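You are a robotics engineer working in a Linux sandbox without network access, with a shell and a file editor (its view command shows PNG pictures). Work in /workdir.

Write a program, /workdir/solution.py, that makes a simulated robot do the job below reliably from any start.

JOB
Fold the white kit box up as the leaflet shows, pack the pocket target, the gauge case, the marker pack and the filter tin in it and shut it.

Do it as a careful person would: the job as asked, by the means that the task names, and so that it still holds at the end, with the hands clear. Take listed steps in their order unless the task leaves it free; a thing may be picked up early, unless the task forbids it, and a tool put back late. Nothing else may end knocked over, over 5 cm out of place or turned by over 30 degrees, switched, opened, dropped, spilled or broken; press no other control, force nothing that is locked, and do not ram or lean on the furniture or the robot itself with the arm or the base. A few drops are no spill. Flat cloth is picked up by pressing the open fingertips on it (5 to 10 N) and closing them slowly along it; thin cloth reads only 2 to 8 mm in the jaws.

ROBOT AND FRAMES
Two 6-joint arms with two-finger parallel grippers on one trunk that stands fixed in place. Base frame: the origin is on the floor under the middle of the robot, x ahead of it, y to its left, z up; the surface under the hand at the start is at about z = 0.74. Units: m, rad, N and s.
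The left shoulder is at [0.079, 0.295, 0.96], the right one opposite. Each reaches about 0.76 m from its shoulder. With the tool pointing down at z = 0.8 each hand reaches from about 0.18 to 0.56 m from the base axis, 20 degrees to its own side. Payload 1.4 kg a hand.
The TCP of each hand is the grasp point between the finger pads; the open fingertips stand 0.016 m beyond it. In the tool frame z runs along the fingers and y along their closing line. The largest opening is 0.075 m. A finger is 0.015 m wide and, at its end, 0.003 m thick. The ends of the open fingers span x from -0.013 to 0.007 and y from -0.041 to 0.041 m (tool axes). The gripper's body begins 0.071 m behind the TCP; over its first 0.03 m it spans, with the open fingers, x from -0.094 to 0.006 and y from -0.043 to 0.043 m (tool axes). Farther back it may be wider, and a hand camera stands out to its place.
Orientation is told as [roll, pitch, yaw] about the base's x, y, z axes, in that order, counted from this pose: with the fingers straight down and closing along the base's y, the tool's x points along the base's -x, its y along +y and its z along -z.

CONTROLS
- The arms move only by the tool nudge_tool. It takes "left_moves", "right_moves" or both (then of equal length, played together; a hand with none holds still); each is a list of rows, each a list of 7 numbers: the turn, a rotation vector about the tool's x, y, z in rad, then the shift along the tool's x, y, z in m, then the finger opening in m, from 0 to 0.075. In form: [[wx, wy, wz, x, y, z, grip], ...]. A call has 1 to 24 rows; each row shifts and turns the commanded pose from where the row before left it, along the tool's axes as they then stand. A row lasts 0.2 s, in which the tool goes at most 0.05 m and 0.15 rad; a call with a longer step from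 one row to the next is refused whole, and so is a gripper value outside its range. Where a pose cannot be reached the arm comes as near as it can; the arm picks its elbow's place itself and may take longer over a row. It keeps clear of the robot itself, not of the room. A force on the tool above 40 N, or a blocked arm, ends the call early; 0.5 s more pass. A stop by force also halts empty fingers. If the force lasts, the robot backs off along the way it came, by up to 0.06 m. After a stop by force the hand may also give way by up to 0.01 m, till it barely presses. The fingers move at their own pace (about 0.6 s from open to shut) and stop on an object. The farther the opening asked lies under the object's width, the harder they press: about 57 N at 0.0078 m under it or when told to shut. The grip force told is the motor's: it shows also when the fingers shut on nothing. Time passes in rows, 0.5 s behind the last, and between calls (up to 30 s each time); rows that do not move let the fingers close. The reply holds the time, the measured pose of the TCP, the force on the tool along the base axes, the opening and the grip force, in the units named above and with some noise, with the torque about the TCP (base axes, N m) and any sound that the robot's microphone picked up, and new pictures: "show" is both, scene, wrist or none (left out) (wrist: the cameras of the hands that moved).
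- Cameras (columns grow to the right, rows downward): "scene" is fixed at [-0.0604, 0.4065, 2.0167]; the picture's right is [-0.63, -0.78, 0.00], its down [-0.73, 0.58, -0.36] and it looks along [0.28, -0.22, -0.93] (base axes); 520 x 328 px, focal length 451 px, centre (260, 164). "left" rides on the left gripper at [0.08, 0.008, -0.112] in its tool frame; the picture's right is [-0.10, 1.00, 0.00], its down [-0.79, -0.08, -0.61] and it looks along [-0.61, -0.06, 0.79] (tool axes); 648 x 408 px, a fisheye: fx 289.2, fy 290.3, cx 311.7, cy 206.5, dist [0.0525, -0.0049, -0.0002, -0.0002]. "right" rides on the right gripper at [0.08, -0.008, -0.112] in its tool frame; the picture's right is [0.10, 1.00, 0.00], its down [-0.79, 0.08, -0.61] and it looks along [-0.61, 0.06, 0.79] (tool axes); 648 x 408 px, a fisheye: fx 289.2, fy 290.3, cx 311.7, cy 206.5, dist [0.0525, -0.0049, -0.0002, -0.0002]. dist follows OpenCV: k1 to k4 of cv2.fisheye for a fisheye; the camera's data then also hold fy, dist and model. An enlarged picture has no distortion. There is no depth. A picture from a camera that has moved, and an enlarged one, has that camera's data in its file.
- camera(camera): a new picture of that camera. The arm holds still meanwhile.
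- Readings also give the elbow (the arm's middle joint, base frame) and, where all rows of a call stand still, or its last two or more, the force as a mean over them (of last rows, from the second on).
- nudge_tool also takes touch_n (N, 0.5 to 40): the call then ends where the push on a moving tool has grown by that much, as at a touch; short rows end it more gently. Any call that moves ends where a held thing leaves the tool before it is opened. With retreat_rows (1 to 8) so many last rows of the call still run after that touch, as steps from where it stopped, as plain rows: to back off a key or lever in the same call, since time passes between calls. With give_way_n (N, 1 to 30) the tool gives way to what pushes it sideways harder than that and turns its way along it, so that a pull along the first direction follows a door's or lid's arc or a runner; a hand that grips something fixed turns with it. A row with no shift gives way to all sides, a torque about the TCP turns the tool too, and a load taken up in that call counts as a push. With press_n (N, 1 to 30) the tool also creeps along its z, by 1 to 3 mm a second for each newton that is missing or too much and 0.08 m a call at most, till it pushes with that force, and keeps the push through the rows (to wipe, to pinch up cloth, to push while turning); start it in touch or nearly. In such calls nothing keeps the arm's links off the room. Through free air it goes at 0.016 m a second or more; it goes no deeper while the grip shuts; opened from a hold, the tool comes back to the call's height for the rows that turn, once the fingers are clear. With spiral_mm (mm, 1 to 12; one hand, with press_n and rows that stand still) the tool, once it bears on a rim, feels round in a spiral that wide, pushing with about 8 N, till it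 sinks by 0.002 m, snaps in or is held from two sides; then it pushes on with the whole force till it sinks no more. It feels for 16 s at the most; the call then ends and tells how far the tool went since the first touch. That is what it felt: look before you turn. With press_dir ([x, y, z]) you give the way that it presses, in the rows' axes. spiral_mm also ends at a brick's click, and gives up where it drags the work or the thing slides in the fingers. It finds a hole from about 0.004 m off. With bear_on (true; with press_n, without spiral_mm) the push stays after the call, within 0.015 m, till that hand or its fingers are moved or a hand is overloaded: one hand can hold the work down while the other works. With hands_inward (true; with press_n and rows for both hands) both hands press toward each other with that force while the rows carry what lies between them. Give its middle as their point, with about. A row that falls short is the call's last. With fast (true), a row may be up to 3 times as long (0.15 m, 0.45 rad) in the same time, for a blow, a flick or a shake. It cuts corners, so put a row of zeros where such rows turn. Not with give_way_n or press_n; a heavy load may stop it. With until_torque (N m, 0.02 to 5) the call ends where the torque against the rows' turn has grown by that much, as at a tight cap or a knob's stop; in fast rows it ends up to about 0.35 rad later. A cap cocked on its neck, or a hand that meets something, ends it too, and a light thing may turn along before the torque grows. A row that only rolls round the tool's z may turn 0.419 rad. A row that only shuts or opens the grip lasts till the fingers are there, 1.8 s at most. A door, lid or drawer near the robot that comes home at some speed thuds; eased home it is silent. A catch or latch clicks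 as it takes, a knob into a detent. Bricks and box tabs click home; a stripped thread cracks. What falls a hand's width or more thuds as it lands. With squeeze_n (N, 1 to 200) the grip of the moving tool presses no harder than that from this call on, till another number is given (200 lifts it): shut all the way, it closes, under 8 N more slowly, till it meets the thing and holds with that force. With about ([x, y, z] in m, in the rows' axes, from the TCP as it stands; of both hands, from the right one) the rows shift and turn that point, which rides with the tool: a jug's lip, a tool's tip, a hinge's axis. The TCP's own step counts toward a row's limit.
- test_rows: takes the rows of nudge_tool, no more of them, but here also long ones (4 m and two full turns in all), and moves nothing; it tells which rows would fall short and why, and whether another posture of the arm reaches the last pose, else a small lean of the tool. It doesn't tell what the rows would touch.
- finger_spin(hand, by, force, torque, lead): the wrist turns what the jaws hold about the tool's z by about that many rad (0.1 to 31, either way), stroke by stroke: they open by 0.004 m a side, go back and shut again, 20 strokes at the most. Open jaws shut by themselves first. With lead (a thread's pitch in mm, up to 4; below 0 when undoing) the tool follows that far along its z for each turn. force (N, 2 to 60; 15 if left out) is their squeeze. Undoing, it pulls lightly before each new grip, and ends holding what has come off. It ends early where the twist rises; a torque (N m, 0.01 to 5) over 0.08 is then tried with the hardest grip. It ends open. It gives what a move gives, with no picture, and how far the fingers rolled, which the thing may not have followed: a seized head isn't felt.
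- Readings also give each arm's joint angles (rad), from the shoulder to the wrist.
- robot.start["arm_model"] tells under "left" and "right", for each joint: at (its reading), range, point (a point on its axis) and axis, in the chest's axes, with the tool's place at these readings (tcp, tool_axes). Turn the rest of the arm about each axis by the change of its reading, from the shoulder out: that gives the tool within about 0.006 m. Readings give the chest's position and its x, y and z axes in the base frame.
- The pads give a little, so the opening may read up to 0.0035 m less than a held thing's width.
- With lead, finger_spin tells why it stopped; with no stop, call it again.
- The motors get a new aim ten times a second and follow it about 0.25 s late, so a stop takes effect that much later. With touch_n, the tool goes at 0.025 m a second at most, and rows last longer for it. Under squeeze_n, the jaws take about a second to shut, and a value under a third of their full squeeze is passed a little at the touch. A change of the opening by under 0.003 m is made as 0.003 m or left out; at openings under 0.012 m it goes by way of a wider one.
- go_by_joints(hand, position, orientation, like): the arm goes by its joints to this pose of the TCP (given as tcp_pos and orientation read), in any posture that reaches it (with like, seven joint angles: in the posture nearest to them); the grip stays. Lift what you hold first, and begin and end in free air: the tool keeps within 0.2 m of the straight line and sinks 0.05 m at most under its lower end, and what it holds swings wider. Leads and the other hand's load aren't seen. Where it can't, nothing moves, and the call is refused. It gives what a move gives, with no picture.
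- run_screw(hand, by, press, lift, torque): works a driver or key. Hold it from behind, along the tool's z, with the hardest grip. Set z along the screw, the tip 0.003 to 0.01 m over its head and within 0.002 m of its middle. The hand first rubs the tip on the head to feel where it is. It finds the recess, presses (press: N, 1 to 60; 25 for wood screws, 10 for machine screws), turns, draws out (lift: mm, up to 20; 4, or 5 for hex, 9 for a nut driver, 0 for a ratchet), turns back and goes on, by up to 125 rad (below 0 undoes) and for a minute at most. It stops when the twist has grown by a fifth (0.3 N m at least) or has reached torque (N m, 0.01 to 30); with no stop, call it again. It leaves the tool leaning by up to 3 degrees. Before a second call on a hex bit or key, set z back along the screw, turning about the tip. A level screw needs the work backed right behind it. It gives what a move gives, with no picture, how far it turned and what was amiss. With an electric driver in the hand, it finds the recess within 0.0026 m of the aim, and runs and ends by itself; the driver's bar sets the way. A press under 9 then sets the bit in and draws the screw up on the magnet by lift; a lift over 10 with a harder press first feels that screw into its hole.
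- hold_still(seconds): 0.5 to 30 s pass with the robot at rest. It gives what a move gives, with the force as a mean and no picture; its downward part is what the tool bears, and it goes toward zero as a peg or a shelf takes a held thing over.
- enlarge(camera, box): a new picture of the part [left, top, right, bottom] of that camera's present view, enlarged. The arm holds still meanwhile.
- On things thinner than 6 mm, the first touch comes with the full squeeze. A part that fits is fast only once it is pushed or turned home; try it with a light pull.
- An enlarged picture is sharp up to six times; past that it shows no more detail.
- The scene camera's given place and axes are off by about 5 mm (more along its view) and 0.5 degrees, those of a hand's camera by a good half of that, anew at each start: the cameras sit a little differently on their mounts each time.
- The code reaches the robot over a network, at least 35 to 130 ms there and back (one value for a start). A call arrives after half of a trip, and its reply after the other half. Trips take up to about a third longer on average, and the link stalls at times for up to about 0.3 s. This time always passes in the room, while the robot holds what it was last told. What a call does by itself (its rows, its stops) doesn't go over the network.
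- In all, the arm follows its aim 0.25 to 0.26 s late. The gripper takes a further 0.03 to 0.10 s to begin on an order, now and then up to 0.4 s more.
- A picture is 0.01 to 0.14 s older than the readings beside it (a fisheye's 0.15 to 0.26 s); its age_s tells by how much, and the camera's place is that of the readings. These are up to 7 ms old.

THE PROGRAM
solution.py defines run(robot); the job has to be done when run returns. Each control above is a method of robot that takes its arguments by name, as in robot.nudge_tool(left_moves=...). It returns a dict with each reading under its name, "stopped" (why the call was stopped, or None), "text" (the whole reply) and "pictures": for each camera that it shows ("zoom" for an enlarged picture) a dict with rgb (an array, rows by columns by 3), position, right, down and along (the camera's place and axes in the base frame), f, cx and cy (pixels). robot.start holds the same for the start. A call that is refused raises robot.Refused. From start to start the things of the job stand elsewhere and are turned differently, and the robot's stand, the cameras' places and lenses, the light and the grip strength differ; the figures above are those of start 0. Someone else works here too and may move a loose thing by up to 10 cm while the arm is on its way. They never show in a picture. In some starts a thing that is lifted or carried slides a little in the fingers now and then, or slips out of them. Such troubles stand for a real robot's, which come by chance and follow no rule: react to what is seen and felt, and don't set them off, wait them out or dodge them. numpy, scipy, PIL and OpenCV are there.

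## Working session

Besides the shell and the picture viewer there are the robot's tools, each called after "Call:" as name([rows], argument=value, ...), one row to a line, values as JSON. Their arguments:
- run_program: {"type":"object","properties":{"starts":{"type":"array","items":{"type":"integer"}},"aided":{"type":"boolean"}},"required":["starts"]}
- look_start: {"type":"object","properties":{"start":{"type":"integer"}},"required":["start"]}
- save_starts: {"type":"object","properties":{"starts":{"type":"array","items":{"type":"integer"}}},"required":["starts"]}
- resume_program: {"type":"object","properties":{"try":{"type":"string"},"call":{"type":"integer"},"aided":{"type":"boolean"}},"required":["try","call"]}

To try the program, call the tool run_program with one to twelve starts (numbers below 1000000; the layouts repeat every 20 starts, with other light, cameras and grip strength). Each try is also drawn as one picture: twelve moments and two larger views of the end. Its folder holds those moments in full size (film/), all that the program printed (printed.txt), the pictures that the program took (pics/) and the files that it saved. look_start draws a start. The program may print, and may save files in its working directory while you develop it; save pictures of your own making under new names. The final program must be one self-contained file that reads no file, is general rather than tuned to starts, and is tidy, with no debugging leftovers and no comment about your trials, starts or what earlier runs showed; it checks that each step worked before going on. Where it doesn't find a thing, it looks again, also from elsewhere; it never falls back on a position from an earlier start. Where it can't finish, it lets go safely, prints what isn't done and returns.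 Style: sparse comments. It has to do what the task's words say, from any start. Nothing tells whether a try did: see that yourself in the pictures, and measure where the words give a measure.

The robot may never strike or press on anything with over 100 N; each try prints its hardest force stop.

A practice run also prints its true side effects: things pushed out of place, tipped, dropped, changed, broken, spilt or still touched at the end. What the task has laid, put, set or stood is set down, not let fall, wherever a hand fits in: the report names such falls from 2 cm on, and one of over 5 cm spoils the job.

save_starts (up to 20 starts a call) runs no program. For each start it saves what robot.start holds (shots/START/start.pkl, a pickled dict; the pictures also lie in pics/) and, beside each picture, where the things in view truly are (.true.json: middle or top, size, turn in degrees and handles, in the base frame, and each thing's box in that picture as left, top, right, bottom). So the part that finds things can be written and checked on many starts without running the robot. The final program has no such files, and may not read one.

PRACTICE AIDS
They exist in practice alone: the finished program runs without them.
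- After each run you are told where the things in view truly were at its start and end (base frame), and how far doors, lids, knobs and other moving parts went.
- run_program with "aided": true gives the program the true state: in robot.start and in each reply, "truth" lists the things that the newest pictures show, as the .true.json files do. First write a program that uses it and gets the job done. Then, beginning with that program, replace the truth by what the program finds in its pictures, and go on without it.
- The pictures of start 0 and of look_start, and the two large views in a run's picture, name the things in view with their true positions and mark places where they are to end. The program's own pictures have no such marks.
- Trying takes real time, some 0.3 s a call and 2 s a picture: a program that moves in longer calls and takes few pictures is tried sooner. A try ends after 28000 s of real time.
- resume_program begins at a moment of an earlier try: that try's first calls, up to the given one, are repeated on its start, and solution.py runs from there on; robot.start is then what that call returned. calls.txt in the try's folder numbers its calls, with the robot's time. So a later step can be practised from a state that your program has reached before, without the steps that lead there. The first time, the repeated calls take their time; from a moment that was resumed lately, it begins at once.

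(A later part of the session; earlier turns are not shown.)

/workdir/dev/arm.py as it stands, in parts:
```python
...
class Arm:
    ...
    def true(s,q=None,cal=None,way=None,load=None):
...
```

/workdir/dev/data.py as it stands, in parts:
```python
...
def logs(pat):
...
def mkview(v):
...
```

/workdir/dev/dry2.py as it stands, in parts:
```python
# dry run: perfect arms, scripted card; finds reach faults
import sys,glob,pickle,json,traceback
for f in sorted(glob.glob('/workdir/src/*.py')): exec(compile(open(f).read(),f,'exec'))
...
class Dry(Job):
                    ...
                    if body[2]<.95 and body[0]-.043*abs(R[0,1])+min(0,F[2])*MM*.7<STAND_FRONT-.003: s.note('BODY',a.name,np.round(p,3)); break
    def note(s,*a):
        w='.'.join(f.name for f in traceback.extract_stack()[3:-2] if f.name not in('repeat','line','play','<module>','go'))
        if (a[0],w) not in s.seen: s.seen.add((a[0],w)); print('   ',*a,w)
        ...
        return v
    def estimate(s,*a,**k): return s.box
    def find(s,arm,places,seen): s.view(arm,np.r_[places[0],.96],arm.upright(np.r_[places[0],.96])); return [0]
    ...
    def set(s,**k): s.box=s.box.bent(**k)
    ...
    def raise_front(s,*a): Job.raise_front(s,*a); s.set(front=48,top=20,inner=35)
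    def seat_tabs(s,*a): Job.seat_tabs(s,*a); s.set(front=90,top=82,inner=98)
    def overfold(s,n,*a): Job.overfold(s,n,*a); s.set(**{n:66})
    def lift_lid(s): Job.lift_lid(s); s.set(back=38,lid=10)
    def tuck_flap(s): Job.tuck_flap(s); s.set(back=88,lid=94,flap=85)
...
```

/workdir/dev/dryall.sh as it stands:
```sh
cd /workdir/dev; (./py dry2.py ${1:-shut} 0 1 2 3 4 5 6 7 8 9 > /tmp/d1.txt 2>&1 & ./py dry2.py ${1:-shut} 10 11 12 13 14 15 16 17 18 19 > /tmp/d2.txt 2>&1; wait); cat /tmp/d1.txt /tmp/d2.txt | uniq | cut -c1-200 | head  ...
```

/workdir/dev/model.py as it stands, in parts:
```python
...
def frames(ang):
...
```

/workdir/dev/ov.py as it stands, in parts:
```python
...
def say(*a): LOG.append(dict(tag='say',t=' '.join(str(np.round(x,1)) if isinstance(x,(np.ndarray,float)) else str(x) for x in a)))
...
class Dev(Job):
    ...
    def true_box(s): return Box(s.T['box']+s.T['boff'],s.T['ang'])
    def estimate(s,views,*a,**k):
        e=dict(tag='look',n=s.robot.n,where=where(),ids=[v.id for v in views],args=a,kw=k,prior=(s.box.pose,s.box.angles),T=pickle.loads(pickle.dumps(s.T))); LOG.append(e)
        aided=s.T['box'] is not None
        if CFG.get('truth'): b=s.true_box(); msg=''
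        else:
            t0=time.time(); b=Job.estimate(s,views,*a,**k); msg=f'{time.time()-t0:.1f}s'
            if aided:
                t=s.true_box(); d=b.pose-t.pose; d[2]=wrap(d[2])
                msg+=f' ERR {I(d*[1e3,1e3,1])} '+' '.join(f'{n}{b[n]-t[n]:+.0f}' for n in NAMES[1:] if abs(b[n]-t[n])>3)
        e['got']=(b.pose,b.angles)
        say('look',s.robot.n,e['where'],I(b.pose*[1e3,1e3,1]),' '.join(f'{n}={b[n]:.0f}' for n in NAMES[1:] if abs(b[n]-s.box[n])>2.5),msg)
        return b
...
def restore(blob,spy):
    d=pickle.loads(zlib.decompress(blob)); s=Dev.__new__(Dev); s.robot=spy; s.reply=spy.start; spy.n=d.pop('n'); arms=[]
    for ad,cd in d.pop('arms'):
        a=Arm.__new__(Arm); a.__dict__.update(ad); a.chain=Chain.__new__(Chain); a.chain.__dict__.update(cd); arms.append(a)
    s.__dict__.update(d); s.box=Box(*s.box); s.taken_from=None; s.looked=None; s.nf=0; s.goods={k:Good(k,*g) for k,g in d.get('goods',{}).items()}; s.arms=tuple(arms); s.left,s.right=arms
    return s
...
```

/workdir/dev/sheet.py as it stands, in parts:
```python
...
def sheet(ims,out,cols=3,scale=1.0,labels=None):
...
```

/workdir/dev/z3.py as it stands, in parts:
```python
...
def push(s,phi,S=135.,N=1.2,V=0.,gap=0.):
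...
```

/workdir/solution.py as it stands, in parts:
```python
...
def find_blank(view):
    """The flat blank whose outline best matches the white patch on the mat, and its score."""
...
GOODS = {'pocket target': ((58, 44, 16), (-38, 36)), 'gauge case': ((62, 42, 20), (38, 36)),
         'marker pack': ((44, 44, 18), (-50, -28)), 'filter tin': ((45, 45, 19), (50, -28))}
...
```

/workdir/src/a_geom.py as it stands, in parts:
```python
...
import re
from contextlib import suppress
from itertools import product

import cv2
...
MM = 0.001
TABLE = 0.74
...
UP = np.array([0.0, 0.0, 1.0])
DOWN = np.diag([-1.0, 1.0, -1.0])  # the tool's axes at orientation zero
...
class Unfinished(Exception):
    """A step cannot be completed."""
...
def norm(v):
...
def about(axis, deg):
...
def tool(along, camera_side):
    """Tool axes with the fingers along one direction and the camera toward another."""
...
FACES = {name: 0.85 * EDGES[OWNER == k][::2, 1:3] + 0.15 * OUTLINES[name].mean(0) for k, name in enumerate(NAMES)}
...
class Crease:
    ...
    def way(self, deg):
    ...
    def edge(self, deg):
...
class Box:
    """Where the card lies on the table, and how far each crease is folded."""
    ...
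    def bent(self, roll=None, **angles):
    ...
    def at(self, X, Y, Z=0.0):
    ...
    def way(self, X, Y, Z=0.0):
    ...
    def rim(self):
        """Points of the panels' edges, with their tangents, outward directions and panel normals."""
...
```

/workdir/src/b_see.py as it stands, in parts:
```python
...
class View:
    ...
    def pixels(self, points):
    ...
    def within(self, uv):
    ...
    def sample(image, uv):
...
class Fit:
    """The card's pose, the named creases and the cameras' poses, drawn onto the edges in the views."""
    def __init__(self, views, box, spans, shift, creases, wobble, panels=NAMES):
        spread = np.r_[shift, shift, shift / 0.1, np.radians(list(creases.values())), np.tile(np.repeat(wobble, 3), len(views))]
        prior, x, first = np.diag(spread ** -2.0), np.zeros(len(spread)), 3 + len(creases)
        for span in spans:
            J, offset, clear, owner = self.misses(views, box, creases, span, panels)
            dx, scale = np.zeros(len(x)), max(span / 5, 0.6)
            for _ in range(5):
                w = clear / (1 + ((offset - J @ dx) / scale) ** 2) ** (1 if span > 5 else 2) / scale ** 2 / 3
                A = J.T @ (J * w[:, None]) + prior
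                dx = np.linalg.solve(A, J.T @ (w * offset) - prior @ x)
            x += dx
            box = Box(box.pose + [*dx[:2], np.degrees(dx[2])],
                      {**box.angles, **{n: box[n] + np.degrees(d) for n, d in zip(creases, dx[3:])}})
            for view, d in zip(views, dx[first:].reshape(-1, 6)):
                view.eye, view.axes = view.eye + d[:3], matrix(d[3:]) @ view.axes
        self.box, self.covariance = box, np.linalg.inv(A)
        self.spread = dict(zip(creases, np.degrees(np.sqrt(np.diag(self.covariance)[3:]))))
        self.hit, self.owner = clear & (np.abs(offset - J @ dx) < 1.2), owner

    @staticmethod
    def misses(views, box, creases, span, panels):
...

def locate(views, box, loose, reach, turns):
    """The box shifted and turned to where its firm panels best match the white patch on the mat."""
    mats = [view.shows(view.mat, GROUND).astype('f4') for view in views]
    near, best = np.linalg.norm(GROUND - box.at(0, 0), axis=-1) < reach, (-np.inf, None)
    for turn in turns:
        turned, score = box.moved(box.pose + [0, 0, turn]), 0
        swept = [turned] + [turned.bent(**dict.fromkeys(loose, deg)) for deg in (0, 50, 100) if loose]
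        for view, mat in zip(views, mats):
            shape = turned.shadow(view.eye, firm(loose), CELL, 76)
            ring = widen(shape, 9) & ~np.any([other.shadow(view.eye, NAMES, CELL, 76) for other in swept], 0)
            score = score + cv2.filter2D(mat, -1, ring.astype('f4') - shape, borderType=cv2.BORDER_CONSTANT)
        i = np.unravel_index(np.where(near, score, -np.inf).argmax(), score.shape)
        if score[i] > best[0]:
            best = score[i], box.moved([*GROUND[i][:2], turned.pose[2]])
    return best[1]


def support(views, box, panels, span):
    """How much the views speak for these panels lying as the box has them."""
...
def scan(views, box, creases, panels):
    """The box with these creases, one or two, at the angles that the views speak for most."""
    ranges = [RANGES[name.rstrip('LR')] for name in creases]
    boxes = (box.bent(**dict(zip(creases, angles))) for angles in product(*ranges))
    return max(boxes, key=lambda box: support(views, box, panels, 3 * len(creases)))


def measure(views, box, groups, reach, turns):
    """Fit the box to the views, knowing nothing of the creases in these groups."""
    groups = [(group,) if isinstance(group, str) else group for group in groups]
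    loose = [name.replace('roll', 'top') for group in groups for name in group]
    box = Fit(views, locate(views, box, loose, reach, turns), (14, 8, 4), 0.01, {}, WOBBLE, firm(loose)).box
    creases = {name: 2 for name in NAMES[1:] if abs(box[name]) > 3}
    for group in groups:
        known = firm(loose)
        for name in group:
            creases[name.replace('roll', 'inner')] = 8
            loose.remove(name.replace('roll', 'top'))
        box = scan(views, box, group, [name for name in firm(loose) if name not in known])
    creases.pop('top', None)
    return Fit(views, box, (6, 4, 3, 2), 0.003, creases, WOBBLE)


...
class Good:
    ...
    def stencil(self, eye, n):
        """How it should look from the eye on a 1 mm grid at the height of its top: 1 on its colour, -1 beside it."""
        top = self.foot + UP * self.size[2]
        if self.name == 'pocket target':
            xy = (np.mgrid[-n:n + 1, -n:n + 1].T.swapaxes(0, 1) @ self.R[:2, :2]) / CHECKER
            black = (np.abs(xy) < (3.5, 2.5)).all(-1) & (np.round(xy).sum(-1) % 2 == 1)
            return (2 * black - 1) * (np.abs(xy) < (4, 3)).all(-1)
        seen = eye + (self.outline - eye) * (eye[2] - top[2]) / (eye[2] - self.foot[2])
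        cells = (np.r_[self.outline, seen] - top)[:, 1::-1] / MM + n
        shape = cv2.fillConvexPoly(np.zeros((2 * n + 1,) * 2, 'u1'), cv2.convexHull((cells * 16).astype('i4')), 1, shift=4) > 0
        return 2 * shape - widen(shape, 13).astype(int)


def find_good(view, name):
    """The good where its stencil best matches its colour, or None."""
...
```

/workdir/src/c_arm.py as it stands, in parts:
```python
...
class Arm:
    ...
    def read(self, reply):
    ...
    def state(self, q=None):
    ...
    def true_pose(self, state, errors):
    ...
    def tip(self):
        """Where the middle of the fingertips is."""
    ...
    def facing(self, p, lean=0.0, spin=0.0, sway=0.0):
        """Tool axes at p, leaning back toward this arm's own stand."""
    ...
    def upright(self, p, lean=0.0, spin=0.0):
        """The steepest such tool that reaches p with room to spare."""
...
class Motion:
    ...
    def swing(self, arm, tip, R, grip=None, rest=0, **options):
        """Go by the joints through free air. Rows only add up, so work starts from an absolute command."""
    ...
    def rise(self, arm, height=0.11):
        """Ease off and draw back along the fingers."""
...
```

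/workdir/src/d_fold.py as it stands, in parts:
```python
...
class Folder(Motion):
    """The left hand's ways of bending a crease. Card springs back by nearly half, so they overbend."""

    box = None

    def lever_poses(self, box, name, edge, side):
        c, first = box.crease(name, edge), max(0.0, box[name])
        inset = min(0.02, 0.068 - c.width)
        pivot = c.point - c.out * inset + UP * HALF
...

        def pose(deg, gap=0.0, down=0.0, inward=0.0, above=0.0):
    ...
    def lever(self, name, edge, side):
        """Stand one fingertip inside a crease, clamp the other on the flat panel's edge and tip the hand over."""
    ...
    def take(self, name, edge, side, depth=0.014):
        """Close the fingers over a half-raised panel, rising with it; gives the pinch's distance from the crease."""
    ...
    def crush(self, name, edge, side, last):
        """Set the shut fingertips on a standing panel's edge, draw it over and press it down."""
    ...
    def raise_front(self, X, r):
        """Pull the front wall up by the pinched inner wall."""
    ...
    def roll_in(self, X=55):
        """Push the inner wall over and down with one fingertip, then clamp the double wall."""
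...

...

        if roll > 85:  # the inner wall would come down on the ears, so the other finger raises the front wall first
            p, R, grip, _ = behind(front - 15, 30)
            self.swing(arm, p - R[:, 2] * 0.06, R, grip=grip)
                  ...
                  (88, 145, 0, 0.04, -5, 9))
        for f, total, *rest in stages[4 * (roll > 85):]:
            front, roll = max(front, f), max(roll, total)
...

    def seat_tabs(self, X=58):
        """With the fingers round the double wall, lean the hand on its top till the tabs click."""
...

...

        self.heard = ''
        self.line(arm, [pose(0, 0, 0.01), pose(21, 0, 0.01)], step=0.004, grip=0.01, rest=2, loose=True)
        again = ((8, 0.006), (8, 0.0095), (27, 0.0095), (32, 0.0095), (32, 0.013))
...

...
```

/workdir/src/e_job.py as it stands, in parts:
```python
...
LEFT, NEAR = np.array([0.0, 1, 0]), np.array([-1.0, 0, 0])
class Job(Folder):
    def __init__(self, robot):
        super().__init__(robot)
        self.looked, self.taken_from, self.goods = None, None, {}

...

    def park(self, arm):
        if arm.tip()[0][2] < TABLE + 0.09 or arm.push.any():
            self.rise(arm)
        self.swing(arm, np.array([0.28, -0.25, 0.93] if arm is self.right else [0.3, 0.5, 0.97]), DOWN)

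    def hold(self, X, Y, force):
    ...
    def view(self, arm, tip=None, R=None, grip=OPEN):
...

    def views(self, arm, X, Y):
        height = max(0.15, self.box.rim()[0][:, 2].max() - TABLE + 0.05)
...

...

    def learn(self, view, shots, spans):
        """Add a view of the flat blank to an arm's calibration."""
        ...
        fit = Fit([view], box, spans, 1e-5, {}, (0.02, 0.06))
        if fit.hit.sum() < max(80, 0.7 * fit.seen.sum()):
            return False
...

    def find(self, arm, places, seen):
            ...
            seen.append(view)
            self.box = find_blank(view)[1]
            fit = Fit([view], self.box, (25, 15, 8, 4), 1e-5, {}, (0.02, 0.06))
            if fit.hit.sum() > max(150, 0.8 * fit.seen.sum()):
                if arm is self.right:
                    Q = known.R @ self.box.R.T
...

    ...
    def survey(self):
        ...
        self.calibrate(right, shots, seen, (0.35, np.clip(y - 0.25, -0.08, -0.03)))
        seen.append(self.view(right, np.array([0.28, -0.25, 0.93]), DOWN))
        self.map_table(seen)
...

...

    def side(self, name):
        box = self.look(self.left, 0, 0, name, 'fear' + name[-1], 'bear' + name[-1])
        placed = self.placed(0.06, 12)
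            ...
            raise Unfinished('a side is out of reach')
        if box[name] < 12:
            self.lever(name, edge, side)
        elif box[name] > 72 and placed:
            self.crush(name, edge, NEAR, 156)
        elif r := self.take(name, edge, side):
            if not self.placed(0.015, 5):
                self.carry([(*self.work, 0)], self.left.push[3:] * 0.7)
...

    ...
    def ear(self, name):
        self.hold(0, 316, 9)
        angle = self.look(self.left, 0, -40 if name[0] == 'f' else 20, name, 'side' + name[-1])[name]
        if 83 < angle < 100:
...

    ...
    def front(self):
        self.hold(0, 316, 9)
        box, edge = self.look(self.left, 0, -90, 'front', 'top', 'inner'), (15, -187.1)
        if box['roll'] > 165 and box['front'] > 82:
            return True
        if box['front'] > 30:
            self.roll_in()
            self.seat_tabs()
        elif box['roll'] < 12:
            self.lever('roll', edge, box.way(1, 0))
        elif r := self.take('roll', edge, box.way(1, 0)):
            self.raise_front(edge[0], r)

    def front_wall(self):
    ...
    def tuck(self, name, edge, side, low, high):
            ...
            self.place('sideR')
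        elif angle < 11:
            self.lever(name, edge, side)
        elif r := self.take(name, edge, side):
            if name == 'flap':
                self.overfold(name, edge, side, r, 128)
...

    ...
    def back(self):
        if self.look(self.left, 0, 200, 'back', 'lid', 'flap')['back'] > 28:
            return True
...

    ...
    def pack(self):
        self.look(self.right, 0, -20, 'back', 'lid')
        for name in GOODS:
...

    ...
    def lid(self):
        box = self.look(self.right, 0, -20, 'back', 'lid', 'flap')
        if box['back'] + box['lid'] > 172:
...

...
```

```bash
cd /workdir/src; python3 - <<'E'
import re
def sub(f,a,b,n=1):
    s=open(f).read(); assert s.count(a)>=1,(f,a); assert n==0 or s.count(a)==n,(f,a,s.count(a)); open(f,'w').write(s.replace(a,b))
sub('a_geom.py','from contextlib import suppress\n','from contextlib import suppress\nfrom copy import copy\n')
f='b_see.py'
sub(f,'''    return max(boxes, key=lambda box: support(views, box, panels, 3 * len(creases)))
''','''    possible = (box for box in boxes if box['front'] < 70 or box['roll'] > 150)  # only its tabs hold the front wall up
    return max(possible, key=lambda box: support(views, box, panels, 3 * len(creases)), default=box)
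''')
sub(f,'''def measure(views, box, groups, reach, turns):
    """Fit the box to the views, knowing nothing of the creases in these groups."""
    groups = [(group,) if isinstance(group, str) else group for group in groups]
''','''def measure(views, box, groups, reach, turn):
    """Fit the box to the views, knowing nothing of the creases in these groups."""
    views, groups = list(map(copy, views)), [group.split() for group in groups]
''')
sub(f,'locate(views, box, loose, reach, turns), (14','locate(views, box, loose, reach, turn), (14')
sub(f,'def locate(views, box, loose, reach, turns):','def locate(views, box, loose, reach, most):')
sub(f,'    for turn in turns:\n        turned','    for turn in range(-most, most + 1, 3):\n        turned')
sub(f,'''        self.spread = dict(zip(creases, np.degrees(np.sqrt(np.diag(self.covariance)[3:]))))
        self.hit, self.owner = clear & (np.abs(offset - J @ dx) < 1.2), owner
''','''        self.hit, self.owner = clear & (np.abs(offset - J @ dx) < 1.2), owner
        self.share = self.hit.sum() / max(len(self.hit), 120)
''')
f='e_job.py'
s=open(f).read()
a=s.index('    def views(self, arm, X, Y):'); b=s.index('    def learn(')
s=s[:a]+'''    def views(self, arm, X, Y, height):
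        """Three views of a point of the box, with the hand turned three ways."""
        height = max(height, self.box.rim()[0][:, 2].max() - TABLE + 0.05)
        views, target = [], self.box.at(X, Y)
        for spin in (0, 75, -75):
            tools = (arm.facing(target, lean, spin) for lean in range(5, 51, 5))
            if pose := next(filter(arm.reaches, ((target + R[:, 2] * height / R[2, 2], R) for R in tools)), None):
                views.append(self.view(arm, *pose))
        return views or [self.view(arm, self.parking(arm), arm.upright(self.parking(arm)))]

    def estimate(self, views, groups, reach, turn):
        fit = measure(views, self.box, groups, reach, turn)
        return fit.box if fit.share > 0.6 else None

    def look(self, arm, X, Y, *groups):
        """Measure the box and these creases, from higher up and more widely where it is not found."""
        if self.looked == (self.reply['time_s'], arm.name, X, Y):
            return self.box
        for aim, height, reach, turn in (((X, Y), 0.15, 0.06, 12), ((0, Y / 2), 0.2, 0.2, 45), ((0, 0), 0.26, 0.5, 180)):
            if box := self.estimate(self.views(arm, *aim, height), groups, reach, turn):
                self.box, self.looked = box, (self.reply['time_s'], arm.name, X, Y)
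                return box
        raise Unfinished('the box is not to be seen')

'''+s[b:]
open(f,'w').write(s)
sub(f,"if fit.hit.sum() < max(80, 0.7 * fit.seen.sum()):","if fit.share < 0.7:")
sub(f,'''            self.box = find_blank(view)[1]
            fit = Fit([view], self.box, (25, 15, 8, 4), 1e-5, {}, (0.02, 0.06))
            if fit.hit.sum() > max(150, 0.8 * fit.seen.sum()):
''','''            self.box = locate([view], known, [], *((1, 180) if arm is self.left else (0.12, 15)))
            fit = Fit([view], self.box, (25, 15, 8, 4), 1e-5, {}, (0.02, 0.06))
            if fit.hit.sum() > 150 and fit.share > 0.8:
''')
sub(f,"self.looked, self.taken_from, self.goods = None, None, {}","self.box, self.goods = Box([0.4, 0.2, 180]), {}\n        self.looked, self.taken_from, self.too_flat = None, None, 12")
sub(f,'''    def park(self, arm):
        if arm.tip()[0][2] < TABLE + 0.09 or arm.push.any():
            self.rise(arm)
        self.swing(arm, np.array([0.28, -0.25, 0.93] if arm is self.right else [0.3, 0.5, 0.97]), DOWN)
''','''    def parking(self, arm):
        return np.array([0.28, -0.25, 0.93] if arm is self.right else [0.3, 0.5, 1.0])

    def park(self, arm):
        if arm.tip()[0][2] < TABLE + 0.09 or arm.push.any():
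            self.rise(arm)
        self.swing(arm, self.parking(arm), DOWN)
''')
sub(f,"seen.append(self.view(right, np.array([0.28, -0.25, 0.93]), DOWN))","seen.append(self.view(right, self.parking(right), DOWN))")
sub(f,'''    def side(self, name):
''','''    def pinch(self, name, edge, side):
        """Take a panel in the fingers, or first lever it up where it lies too flat for that."""
        if self.box[name] < self.too_flat:
            self.too_flat = 12
            return self.lever(name, edge, side)
        r = self.take(name, edge, side)
        self.too_flat = 12 if r else 22
        return r

    def side(self, name):
''')
sub(f,'''        if box[name] < 12:
            self.lever(name, edge, side)
        elif box[name] > 72 and placed:
            self.crush(name, edge, NEAR, 156)
        elif r := self.take(name, edge, side):
''','''        if box[name] > 72 and placed:
            self.crush(name, edge, NEAR, 156)
        elif r := self.pinch(name, edge, side):
''')
sub(f,"name, 'side' + name[-1])[name]","'side' + name[-1], name)[name]")
sub(f,'''        box, edge = self.look(self.left, 0, -90, 'front', 'top', 'inner'), (15, -187.1)
        if box['roll'] > 165 and box['front'] > 82:
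            return True
        if box['front'] > 30:
            self.roll_in()
            self.seat_tabs()
        elif box['roll'] < 12:
            self.lever('roll', edge, box.way(1, 0))
        elif r := self.take('roll', edge, box.way(1, 0)):
            self.raise_front(edge[0], r)
''','''        box, edge = self.look(self.left, 0, -80, 'front roll'), (15, -187.1)
        if box['front'] > 80 and self.heard.count('click') > 1:
            self.box = box.bent(front=90, roll=180)
            return True
        if box['front'] < 70:
            self.heard = ''
        if box['front'] > 30:
            self.roll_in()
            self.seat_tabs()
        elif r := self.pinch('roll', edge, box.way(1, 0)):
            self.raise_front(edge[0], r)
''')
sub(f,'''        elif angle < 11:
            self.lever(name, edge, side)
        elif r := self.take(name, edge, side):
''','''        elif r := self.pinch(name, edge, side):
''')
sub(f,"self.look(self.left, 0, 200, 'back', 'lid', 'flap')","self.look(self.left, 0, 110, 'back lid', 'flap')")
sub(f,"self.look(self.right, 0, -20, 'back', 'lid')","self.look(self.right, 0, 0, 'back lid')")
sub(f,"self.look(self.right, 0, -20, 'back', 'lid', 'flap')","self.look(self.right, 0, 0, 'back lid')")
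f='d_fold.py'
sub(f,"        self.heard = ''\n","")
sub(f,'''    box = None

''','')
sub(f,'''        if roll > 85:  # the inner wall would come down on the ears, so the other finger raises the front wall first
''','''        if front > 70:
            self.swing(arm, box.at(X, -83.2, 100), tool(-UP, box.way(1, 0)), grip=0.05)
        elif roll > 85:  # the inner wall would come down on the ears, so the other finger raises the front wall first
''')
sub(f,"in stages[4 * (roll > 85):]:","in stages[7 if roll > 150 else 4 if roll > 85 else 0:]:")
E
grep -n "roll_in" -A42 d_fold.py | head -60
```

```text
198:    def roll_in(self, X=55):
199-        """Push the inner wall over and down with one fingertip, then clamp the double wall."""
200-        arm, box = self.left, self.box
201-        front, roll = box['front'], box['roll']
202-
203-        def pose(front, total, tilt, grip, inward, down, gap=0.0):
204-            top = np.interp(total, (50, 130, 180), (0, 15, 90))
205-            p, _ = box.bent(front=front, top=top, inner=total - top).on('inner', X, -179.5, -3.5 - gap)
206-            finger, force = box.way(0, cos(tilt), sin(tilt)) * grip / 2, box.way(0, inward, -down)
207-            return (p - finger, tool(box.way(0, sin(tilt), -cos(tilt)), box.way(1, 0)), grip,
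208-                    wrench(force, np.cross(finger, force)))
209-
210-        def behind(front, tilt):
211-            p, _ = box.bent(front=front).on('front', X, -124, -2.5)
212-            R = tool(box.way(0, sin(tilt), -cos(tilt)), box.way(1, 0))
213-            return p + box.way(0, cos(tilt), sin(tilt)) * 0.032, R, 0.064, box.way(0, 2, 0)
214-
215-        if front > 70:
216-            self.swing(arm, box.at(X, -83.2, 100), tool(-UP, box.way(1, 0)), grip=0.05)
217-        elif roll > 85:  # the inner wall would come down on the ears, so the other finger raises the front wall first
218-            p, R, grip, _ = behind(front - 15, 30)
219-            self.swing(arm, p - R[:, 2] * 0.06, R, grip=grip)
220-            self.line(arm, [(p, R), behind(max(front, 70), 25), behind(90, 20)], step=0.008, rest=2)
221-            front = 90
222-        else:
223-            p, R, grip, _ = pose(front, roll, 20, 0.05, 0, 0, 10)
224-            self.swing(arm, p + UP * 0.04, R, grip=grip)
225-            self.line(arm, [(p, R)], rest=1)
226-        stages = ((front + 8, roll + 8, 20, 0.05, 1.5, 1), (70, roll + 12, 20, 0.05, 2, 3), (86, roll + 22, 20, 0.05, 1, 6),
227-                  (88, 90, 15, 0.05, -1, 9), (88, 110, 10, 0.05, -2.5, 11), (88, 130, 5, 0.045, -4, 11),
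228-                  (88, 145, 0, 0.04, -5, 9))
229-        for f, total, *rest in stages[7 if roll > 150 else 4 if roll > 85 else 0:]:
230-            front, roll = max(front, f), max(roll, total)
231-            self.line(arm, [pose(front, min(roll, 145), *rest)], step=0.006, rest=1)
232-        for grip, Z, down in ((0.03, 26, 8), (0.022, 25, 6), (0.014, 24, 6), (0, 23, 6)):
233-            self.line(arm, [(box.at(X, -83.2, Z), tool(-UP, box.way(1, 0)), grip, -UP * down)],
234-                      step=0.003, rest=3, loose=True)
235-
236-    def seat_tabs(self, X=58):
237-        """With the fingers round the double wall, lean the hand on its top till the tabs click."""
238-        arm, box = self.left, self.box
239-
240-        def pose(lean, down, grip, Z=17):
```

```bash
cd /workdir/src; python3 - <<'E'
def sub(f,a,b,n=1):
    s=open(f).read(); assert s.count(a)>=1,(f,a); assert n==0 or s.count(a)==n,(f,a,s.count(a)); open(f,'w').write(s.replace(a,b))
f='d_fold.py'
sub(f,"in stages[7 if roll > 150 else 4 if roll > 85 else 0:]:","in stages[7 if box['front'] > 70 else 4 if roll > 85 else 0:]:")
f='../dev/dry2.py'
sub(f,"    def note(s,*a):",'''    def swing(s,arm,*a,**k):
        q0=arm.goal; Job.swing(s,arm,*a,**k); q1=arm.goal
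        C=np.concatenate([s.box.rim()[0]]+[t+FACES[n]@R[:,:2].T for n,(R,t) in s.box.frames.items()]); ds=[]
        for f in np.linspace(0,1,15):
            p,R=arm.true_pose(arm.state(q0+f*(q1-q0)),arm.errors); g=arm.grip/2
            H=np.array([(x,y,z) for x,y,z in [(0,g,.014),(0,-g,.014),(0,g,-.02),(0,-g,-.02),(0,g,-.05),(0,-g,-.05)]+[(x,y,-.075) for x in(-.094,-.05,.006) for y in(-.043,0,.043)]+[(.08,0,-.1),(.1,0,-.11)]])@R.T+p
            ds.append(np.linalg.norm(H[:,None]-C,axis=-1).min())
        if min(ds)<float(os.environ.get('CLR',.02)): s.note('NEAR',arm.name,np.round(np.array(ds)[[0,np.argmin(ds),-1]]*1e3))
    def note(s,*a):''')
sub(f,"import sys,glob","import os,sys,glob")
sub(f,"def estimate(s,*a,**k): return s.box","def estimate(s,*a,**k): return s.box")
sub(f,"s.set(front=90,top=82,inner=98)","s.set(front=90,top=82,inner=98); s.heard='click click'")
sub(f,"s.set(back=38,lid=10)","s.set(back=40,lid=8,flap=50)")
f='../dev/ov.py'
sub(f,'''            if aided:
                t=s.true_box()''','''            if b is None: say('look',s.robot.n,e['where'],'NOT FOUND'); return b
            if aided:
                t=s.true_box()''')
sub(f,"s.taken_from=None; s.looked=None;","s.taken_from=None; s.looked=None; s.too_flat=12;")
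E
cd ../dev; time bash dryall.sh
```

```text
0 ok 483 141; 1     FAILED Fault('the left hand cannot reach [0.3 0.5 1. ]') ['back_wall', 'park', 'swing', 'swing']
2     FAILED Fault('the left hand cannot reach [0.3 0.5 1. ]') ['back_wall', 'park', 'swing', 'swing']
3     FAILED Fault('the left hand cannot reach [0.3 0.5 1. ]') ['back_wall', 'park', 'swing', 'swing']
4 ok 472 138; 5 ok 484 141; 6 ok 484 141; 7     FAILED Fault('the left hand cannot reach [0.3 0.5 1. ]') ['back_wall', 'park', 'swing', 'swing']
8 ok 484 141; 9 ok 472 138; 10 ok 484 141; 11     FAILED Fault('the left hand cannot reach [0.3 0.5 1. ]') ['back_wall', 'park', 'swing', 'swing']
12 ok 472 138; 13 ok 472 138; 14     FAILED Fault('the left hand cannot reach [0.3 0.5 1. ]') ['back_wall', 'park', 'swing', 'swing']
15     FAILED Fault('the left hand cannot reach [0.3 0.5 1. ]') ['back_wall', 'park', 'swing', 'swing']
16 ok 484 141; 17     FAILED Fault('the left hand cannot reach [0.3 0.5 1. ]') ['back_wall', 'park', 'swing', 'swing']
18     FAILED Fault('the left hand cannot reach [0.3 0.5 1. ]') ['back_wall', 'park', 'swing', 'swing']
19     FAILED Fault('the left hand cannot reach [0.3 0.5 1. ]') ['back_wall', 'park', 'swing', 'swing']
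real	2m8.545s
user	3m40.697s
sys	0m25.753s
```

```bash
cd /workdir/src; python3 - <<'E'
def sub(f,a,b,n=1):
    s=open(f).read(); assert s.count(a)>=1,(f,a); assert n==0 or s.count(a)==n,(f,a,s.count(a)); open(f,'w').write(s.replace(a,b))
f='e_job.py'
sub(f,"        return np.array([0.28, -0.25, 0.93] if arm is self.right else [0.3, 0.5, 1.0])\n","        p = np.array([0.28, -0.25, 0.93] if arm is self.right else [0.3, 0.52, 1.0])\n        return p, arm.upright(p)\n")
sub(f,"self.swing(arm, self.parking(arm), DOWN)","self.swing(arm, *self.parking(arm))")
sub(f,"self.view(arm, self.parking(arm), arm.upright(self.parking(arm)))","self.view(arm, *self.parking(arm))")
sub(f,"self.view(right, self.parking(right), DOWN)","self.view(right, *self.parking(right))")
E
cd ../dev; cat > t27.py <<'E'
# offline check of find/learn on recorded survey views
from data import *
for run,L in logs(sys.argv[1]):
    V=[e for e in L if e['tag']=='view' and e['n']<25]
    if not V: continue
    T=V[-1]['T']; true=Box(T['box'])
    for e in V:
        v=mkview(e); t0=time.time()
        first=e['where'].endswith('find.view') or 'find' in e['where']
        if first:
            b=locate([v],Box([.4,.2,180]) if e['arm']=='left' else true,[],*((1,180) if e['arm']=='left' else (.12,15)))
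            f=Fit([v],b,(25,15,8,4),1e-5,{},(.02,.06)); print(run,e['n'],e['arm'],'FIND',((b.pose-true.pose)*[1e3,1e3,1]).round(0),f.hit.sum(),f'{f.share:.2f} {time.time()-t0:.1f}s')
        else:
            f=Fit([v],true,(40,25,15,8,4,3),1e-5,{},(.02,.06)); print('   ',e['n'],e['arm'],f.hit.sum(),f'{f.share:.2f}',((v.eye-e['eye'])*1e3).round(0),end=';')
    print()
E
./py t27.py 090,098 & (./py dry2.py shut 1 2 3 15 18 2>&1 | cut -c1-200); wait
```

```text
090_start0 2 left FIND [-10.  -1.  -1.] 303 1.00 0.9s
    3 left 288 1.00 [-5. -0.  1.];    4 left 274 1.00 [-5. -4. -1.];    5 left 269 0.97 [-6.  0.  0.];    6 left 187 1.00 [-3.  2.  1.];    7 left 180 0.99 [-4. -2.  0.];    8 left 254 1.00 [-1. -1.  0.];    9 left 133 1.00 [-4.  0.  0.];    11 left 249 1.00 [-6.  1. -0.];    12 left 86 0.72 [-2. -1.  3.];    13 left 250 1.00 [-3.  2.  2.];090_start0 14 right FIND [-15.  39.   0.] 386 0.93 0.1s
    15 right 235 0.98 [ 1. -2.  2.];    16 right 191 0.99 [-4.  2.  2.];    17 right 297 0.95 [ 3. -1. -0.];    18 right 178 0.99 [-5. -2.  1.];    19 right 410 0.85 [ 1.  3. -0.];    21 right 360 0.93 [-2.  4. -3.];    22 left 330 0.99 [-3.  0.  1.];    23 left 235 1.00 [-4.  1.  0.];    24 left 287 1.00 [-4. -0.  0.];
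090_start13 2 left FIND [-12. -13.   1.] 395 0.99 0.8s
    3 left 311 1.00 [-0. -2.  1.];    4 left 258 0.99 [ 0. -6. -0.];    5 left 254 0.99 [-4. -6. -1.];    6 left 204 1.00 [-5. -5.  1.];    7 left 192 1.00 [-4. -6. -1.];    8 left 318 0.99 [ 0. -4. -0.];    9 left 185 0.99 [ 0. -5.  1.];    11 left 276 1.00 [ 1. -6. -0.];    12 left 75 0.62 [ 0. -3.  1.];    13 left 188 0.99 [ 2. -3.  2.];090_start13 14 right FIND [13. 17. -6.] 358 0.99 0.1s
    15 right 324 1.00 [ 4. -7.  1.];    16 right 293 0.99 [-3. -6.  0.];    17 right 190 1.00 [-0. -4.  0.];    18 right 285 1.00 [ 3. -6.  2.];    19 right 177 0.98 [-3. -5.  1.];    20 right 400 0.95 [ 3. -5.  0.];    22 right 435 0.99 [ 1. -2. -3.];    23 left 346 0.99 [ 1. -6. -0.];    24 left 279 1.00 [-1. -4. -1.];
090_start5 2 left FIND [ 7.  8. -3.] 423 1.00 0.8s
    3 left 423 1.00 [-0.  1.  2.];    4 left 257 0.95 [3. 4. 2.];    5 left 329 0.99 [ 3.  4. -2.];    6 left 191 1.00 [10.  6.  1.];    7 left 197 1.00 [6. 6. 0.];    8 left 390 0.97 [ 7.  5. -0.];    9 left 191 0.99 [5. 5. 1.];    11 left 452 1.00 [5. 5. 0.];    12 left 203 1.00 [2. 4. 2.];    13 left 322 0.96 [4. 3. 1.];090_start5 14 right FIND [-3.  8.  0.] 319 0.92 0.2s
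    15 right 362 0.97 [ 7. -6.  4.];    16 right 246 0.99 [ 8.  8. -0.];    17 right 354 0.86 [15.  2. -0.];
098_start0 3 left FIND [-10.  -1.  -1.] 300 1.00 0.8s
    4 left 285 1.00 [-3. -0.  1.];    5 left 275 0.99 [-7. -4. -2.];    6 left 272 0.97 [-8.  0.  0.];    7 left 185 0.99 [-4.  1.  1.];    8 left 181 1.00 [-5. -3.  0.];    9 left 254 1.00 [-3. -1. -0.];    10 left 134 1.00 [-4. -0.  0.];    12 left 249 1.00 [-6.  1. -0.];    13 left 88 0.73 [-4. -1.  4.];    14 left 252 1.00 [-2.  3.  2.];098_start0 15 right FIND [-15.  44.   0.] 375 0.93 0.1s
    16 right 368 0.90 [-2. -1.  1.];    17 right 207 0.98 [-2. -1.  2.];    18 right 173 1.00 [-4.  3.  2.];    19 right 323 0.97 [-3.  2.  2.];    20 right 167 0.92 [-5. -0.  1.];    21 right 408 0.86 [-0.  2.  1.];    22 right 310 0.96 [-6. -2. -0.];    24 right 357 0.92 [-3.  4. -2.];
098_start6 3 left FIND [-12.  18.   3.] 362 1.00 0.8s
    4 left 396 0.99 [-1.  6.  1.];    5 left 341 0.99 [-3. -5. -1.];    6 left 360 1.00 [-3. -2. -0.];    7 left 144 1.00 [5. 3. 1.];    8 left 214 1.00 [-3.  0.  1.];    9 left 333 0.98 [ 2.  1. -0.];    10 left 165 0.99 [-3.  2.  1.];    12 left 385 1.00 [-3. -0.  1.];    13 left 193 0.96 [-6. -1.  3.];    14 left 265 0.96 [-4. -3. -1.];098_start6 15 right FIND [8. 3. 0.] 328 0.98 0.1s
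    16 right 115 0.96 [ 2. -2. -0.];    17 right 349 0.96 [ 2. -6.  0.];    18 right 281 0.97 [-2.  1. -1.];    19 right 136 0.99 [0. 6. 3.];    20 right 307 0.99 [-3.  0.  1.];    21 right 280 0.94 [4. 2. 1.];    22 right 243 0.97 [-2. -1.  0.];    24 right 343 0.93 [ 2.  2. -3.];
1 ok 469 138; 2 ok 484 141; 3 ok 484 141; 15 ok 484 141; 18 ok 484 141; 
```

```bash
cd /workdir/dev; cat > t28.py <<'E'
# goods vision on recorded views
from data import *
ims=[]
for run,L in logs(sys.argv[1]):
    for e in L:
        if e['tag']=='view' and e['arm']=='right' and (('seek' in e['where']) or 'reach_for' in e['where'] or e['where'].startswith('survey.view')):
            v=mkview(e); t0=time.time(); out=''
            for name in GOODS:
                sc,g=find_good(v,name); t=e['T']['goods'].get(name)
                if t is None: out+=f' | {name[:4]} '+(f'{sc:.2f} {(g.foot*1e3).round()}' if g else '-'); continue
                c=t[:3]+np.r_[e['T']['boff'][:2],0]; vis=v.within(v.pixels(c)) and not v.sample(v.dark,v.pixels(c[None]))[0]
                out+=f' | {name[:4]}{"" if vis else "*"} '+(f'{sc:.2f} {((g.foot+UP*g.size[2]/2-c)*1e3).round().astype(int)} {(g.yaw-t[3]+45)%90-45:.0f}' if g else '-')
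            print(run[:3],e['n'],f'z{(e["tip"][0][2]-TABLE)*1e3:.0f}',out,f'{time.time()-t0:.1f}s'); ims.append(v.raw)
if len(sys.argv)>2: sheet([ims[int(i)] for i in sys.argv[2].split(',')],'/tmp/a.png',3)
E
./py t28.py 098,100 0,1,2,3,4,7,10,13,16
```

```text
100 408 z149  | pock 0.57 [ 7  2 -1] 0 | gaug 0.85 [ 2  2 -1] 0 | mark 0.88 [ 1  2 -1] 0 | filt 0.76 [ 1  1 -1] 0 0.7s
100 411 z75  | pock 0.57 [ 7  2 -1] 0 | gaug 0.85 [-2  3 -1] 0 | mark 0.84 [ 0  2 -1] 0 | filt 0.50 [-3  5 -1] 0 0.7s
100 412 z38  | pock 0.57 [ 7  2 -1] 0 | gaug* 0.80 [-2  4 -1] 0 | mark 0.87 [ 0  3 -1] 0 | filt* - 0.7s
100 419 z149  | pock 0.55 [-5  2  0] 1 | gaug* - | mark* - | filt* - 0.4s
100 420 z149  | pock - | gaug 0.88 [-3  3 -1] 0 | mark 0.82 [-3  1 -1] 0 | filt 0.75 [-4  2 -1] 0 1.0s
100 423 z75  | pock* - | gaug* 0.85 [-2  2 -1] 0 | mark* 0.56 [-3  1 -1] 6 | filt 0.75 [-5  1 -1] 0 1.4s
100 424 z38  | pock* - | gaug* 0.82 [-2  3 -1] -3 | mark* - | filt 0.75 [-5  2 -1] 0 1.0s
100 431 z149  | pock* - | gaug* 0.53 [0 1 0] -2 | mark* - | filt* - 1.2s
100 432 z147  | pock* - | gaug 0.80 [-1  1  0] -2 | mark 0.90 [ 1  3 -1] 0 | filt 0.72 [ 4  1 -1] 0 1.3s
100 435 z73  | pock* - | gaug* - | mark 0.92 [ 0  2 -1] 0 | filt 0.80 [-1  3 -1] 0 1.2s
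100 436 z35  | pock* - | gaug* - | mark 0.85 [ 0  2 -1] 0 | filt 0.83 [-1  3 -1] 0 1.2s
100 443 z147  | pock 0.53 [-7  2  0] 1 | gaug* 0.76 [-3  0  0] 1 | mark 0.79 [1 5 0] 7 | filt* - 0.7s
100 444 z149  | pock* - | gaug* - | mark* - | filt 0.77 [ 0  3 -1] 0 1.0s
100 447 z72  | pock* - | gaug* - | mark* - | filt 0.81 [-1  3 -1] 0 0.7s
100 448 z35  | pock* - | gaug* - | mark* - | filt 0.78 [-2  3 -1] 0 0.9s
100 455 z147  | pock 0.57 [-6  4  0] -2 | gaug 0.81 [1 2 0] -5 | mark* - | filt 0.69 [4 6 0] -2 0.5sTraceback (most recent call last):
  File "/workdir/dev/t28.py", line 14, in <module>
    if len(sys.argv)>2: sheet([ims[int(i)] for i in sys.argv[2].split(',')],'/tmp/a.png',3)
                               ~~~^^^^^^^^
IndexError: list index out of range
```

```bash
cd /workdir/dev; cat > t29.py <<'E'
from data import *
ims=[]
for run,L in logs('100'):
    for e in L:
        if e['tag']=='view' and e['n'] in (408,411,412,419,443,455):
            v=mkview(e); t=e['T']['goods']['pocket target']; c=t[:3]+np.r_[e['T']['boff'][:2],.008]; R=about(UP,t[3]+90)
            g=c+(np.mgrid[-40:40:.2,-40:40:.2,0:1][...,0].transpose(1,2,0)*MM)@R.T; uv=v.pixels(g).astype('f4')
            im=cv2.remap(v.raw,uv[...,0],uv[...,1],cv2.INTER_CUBIC); cv2.rectangle(im,(200-110,200-145),(200+110,200+145),(255,0,0),1); ims.append(im)
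            print(e['n'],t)
sheet(ims,'/tmp/a.png',3)
E
./py t29.py
```

```text
408 [  0.44  -0.18   0.75 -90.     0.  ]
411 [  0.44  -0.18   0.75 -90.     0.  ]
412 [  0.44  -0.18   0.75 -90.     0.  ]
419 [  0.35   0.11   0.75 -88.     0.  ]
443 [  0.36   0.11   0.75 -88.     0.  ]
455 [  0.36   0.11   0.75 -88.     0.  ]
```

View /tmp/a.png

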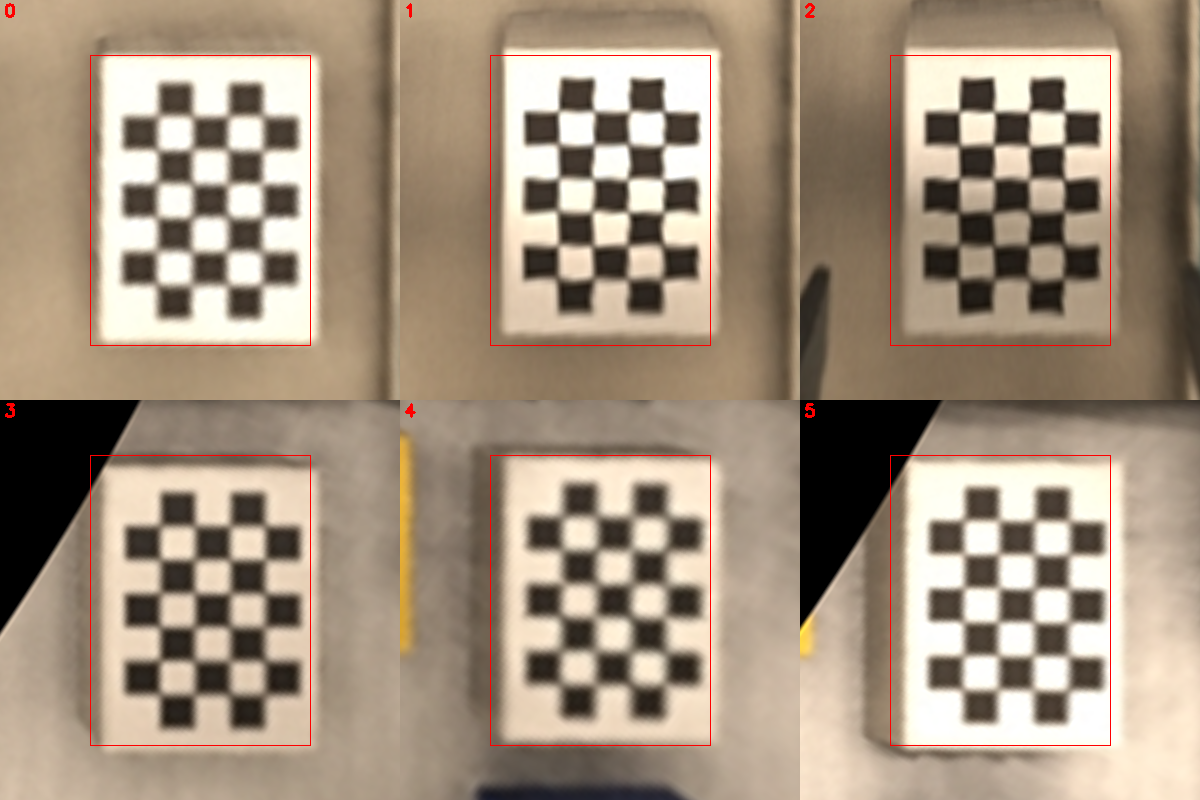

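```bash
cd /workdir/dev; sed -i 's/(np.round(xy).sum(-1) % 2 == 1)/(np.round(xy).sum(-1) % 2 == 0)/' ../src/b_see.py; ./py t28.py 100 | cut -c1-45 | grep -v "\* -"; python3 mk2.py strict=6
```

```text
100 408 z149  | pock 0.81 [ 0  2 -1] 0 | gaug
100 411 z75  | pock 0.81 [ 0  2 -1] 0 | gaug 
100 412 z38  | pock 0.79 [ 0  2 -1] 0 | gaug*
100 420 z149  | pock - | gaug 0.88 [-3  3 -1]
100 443 z147  | pock 0.75 [0 2 0] 1 | gaug* 0
100 455 z147  | pock 0.76 [1 4 0] 1 | gaug 0.
```

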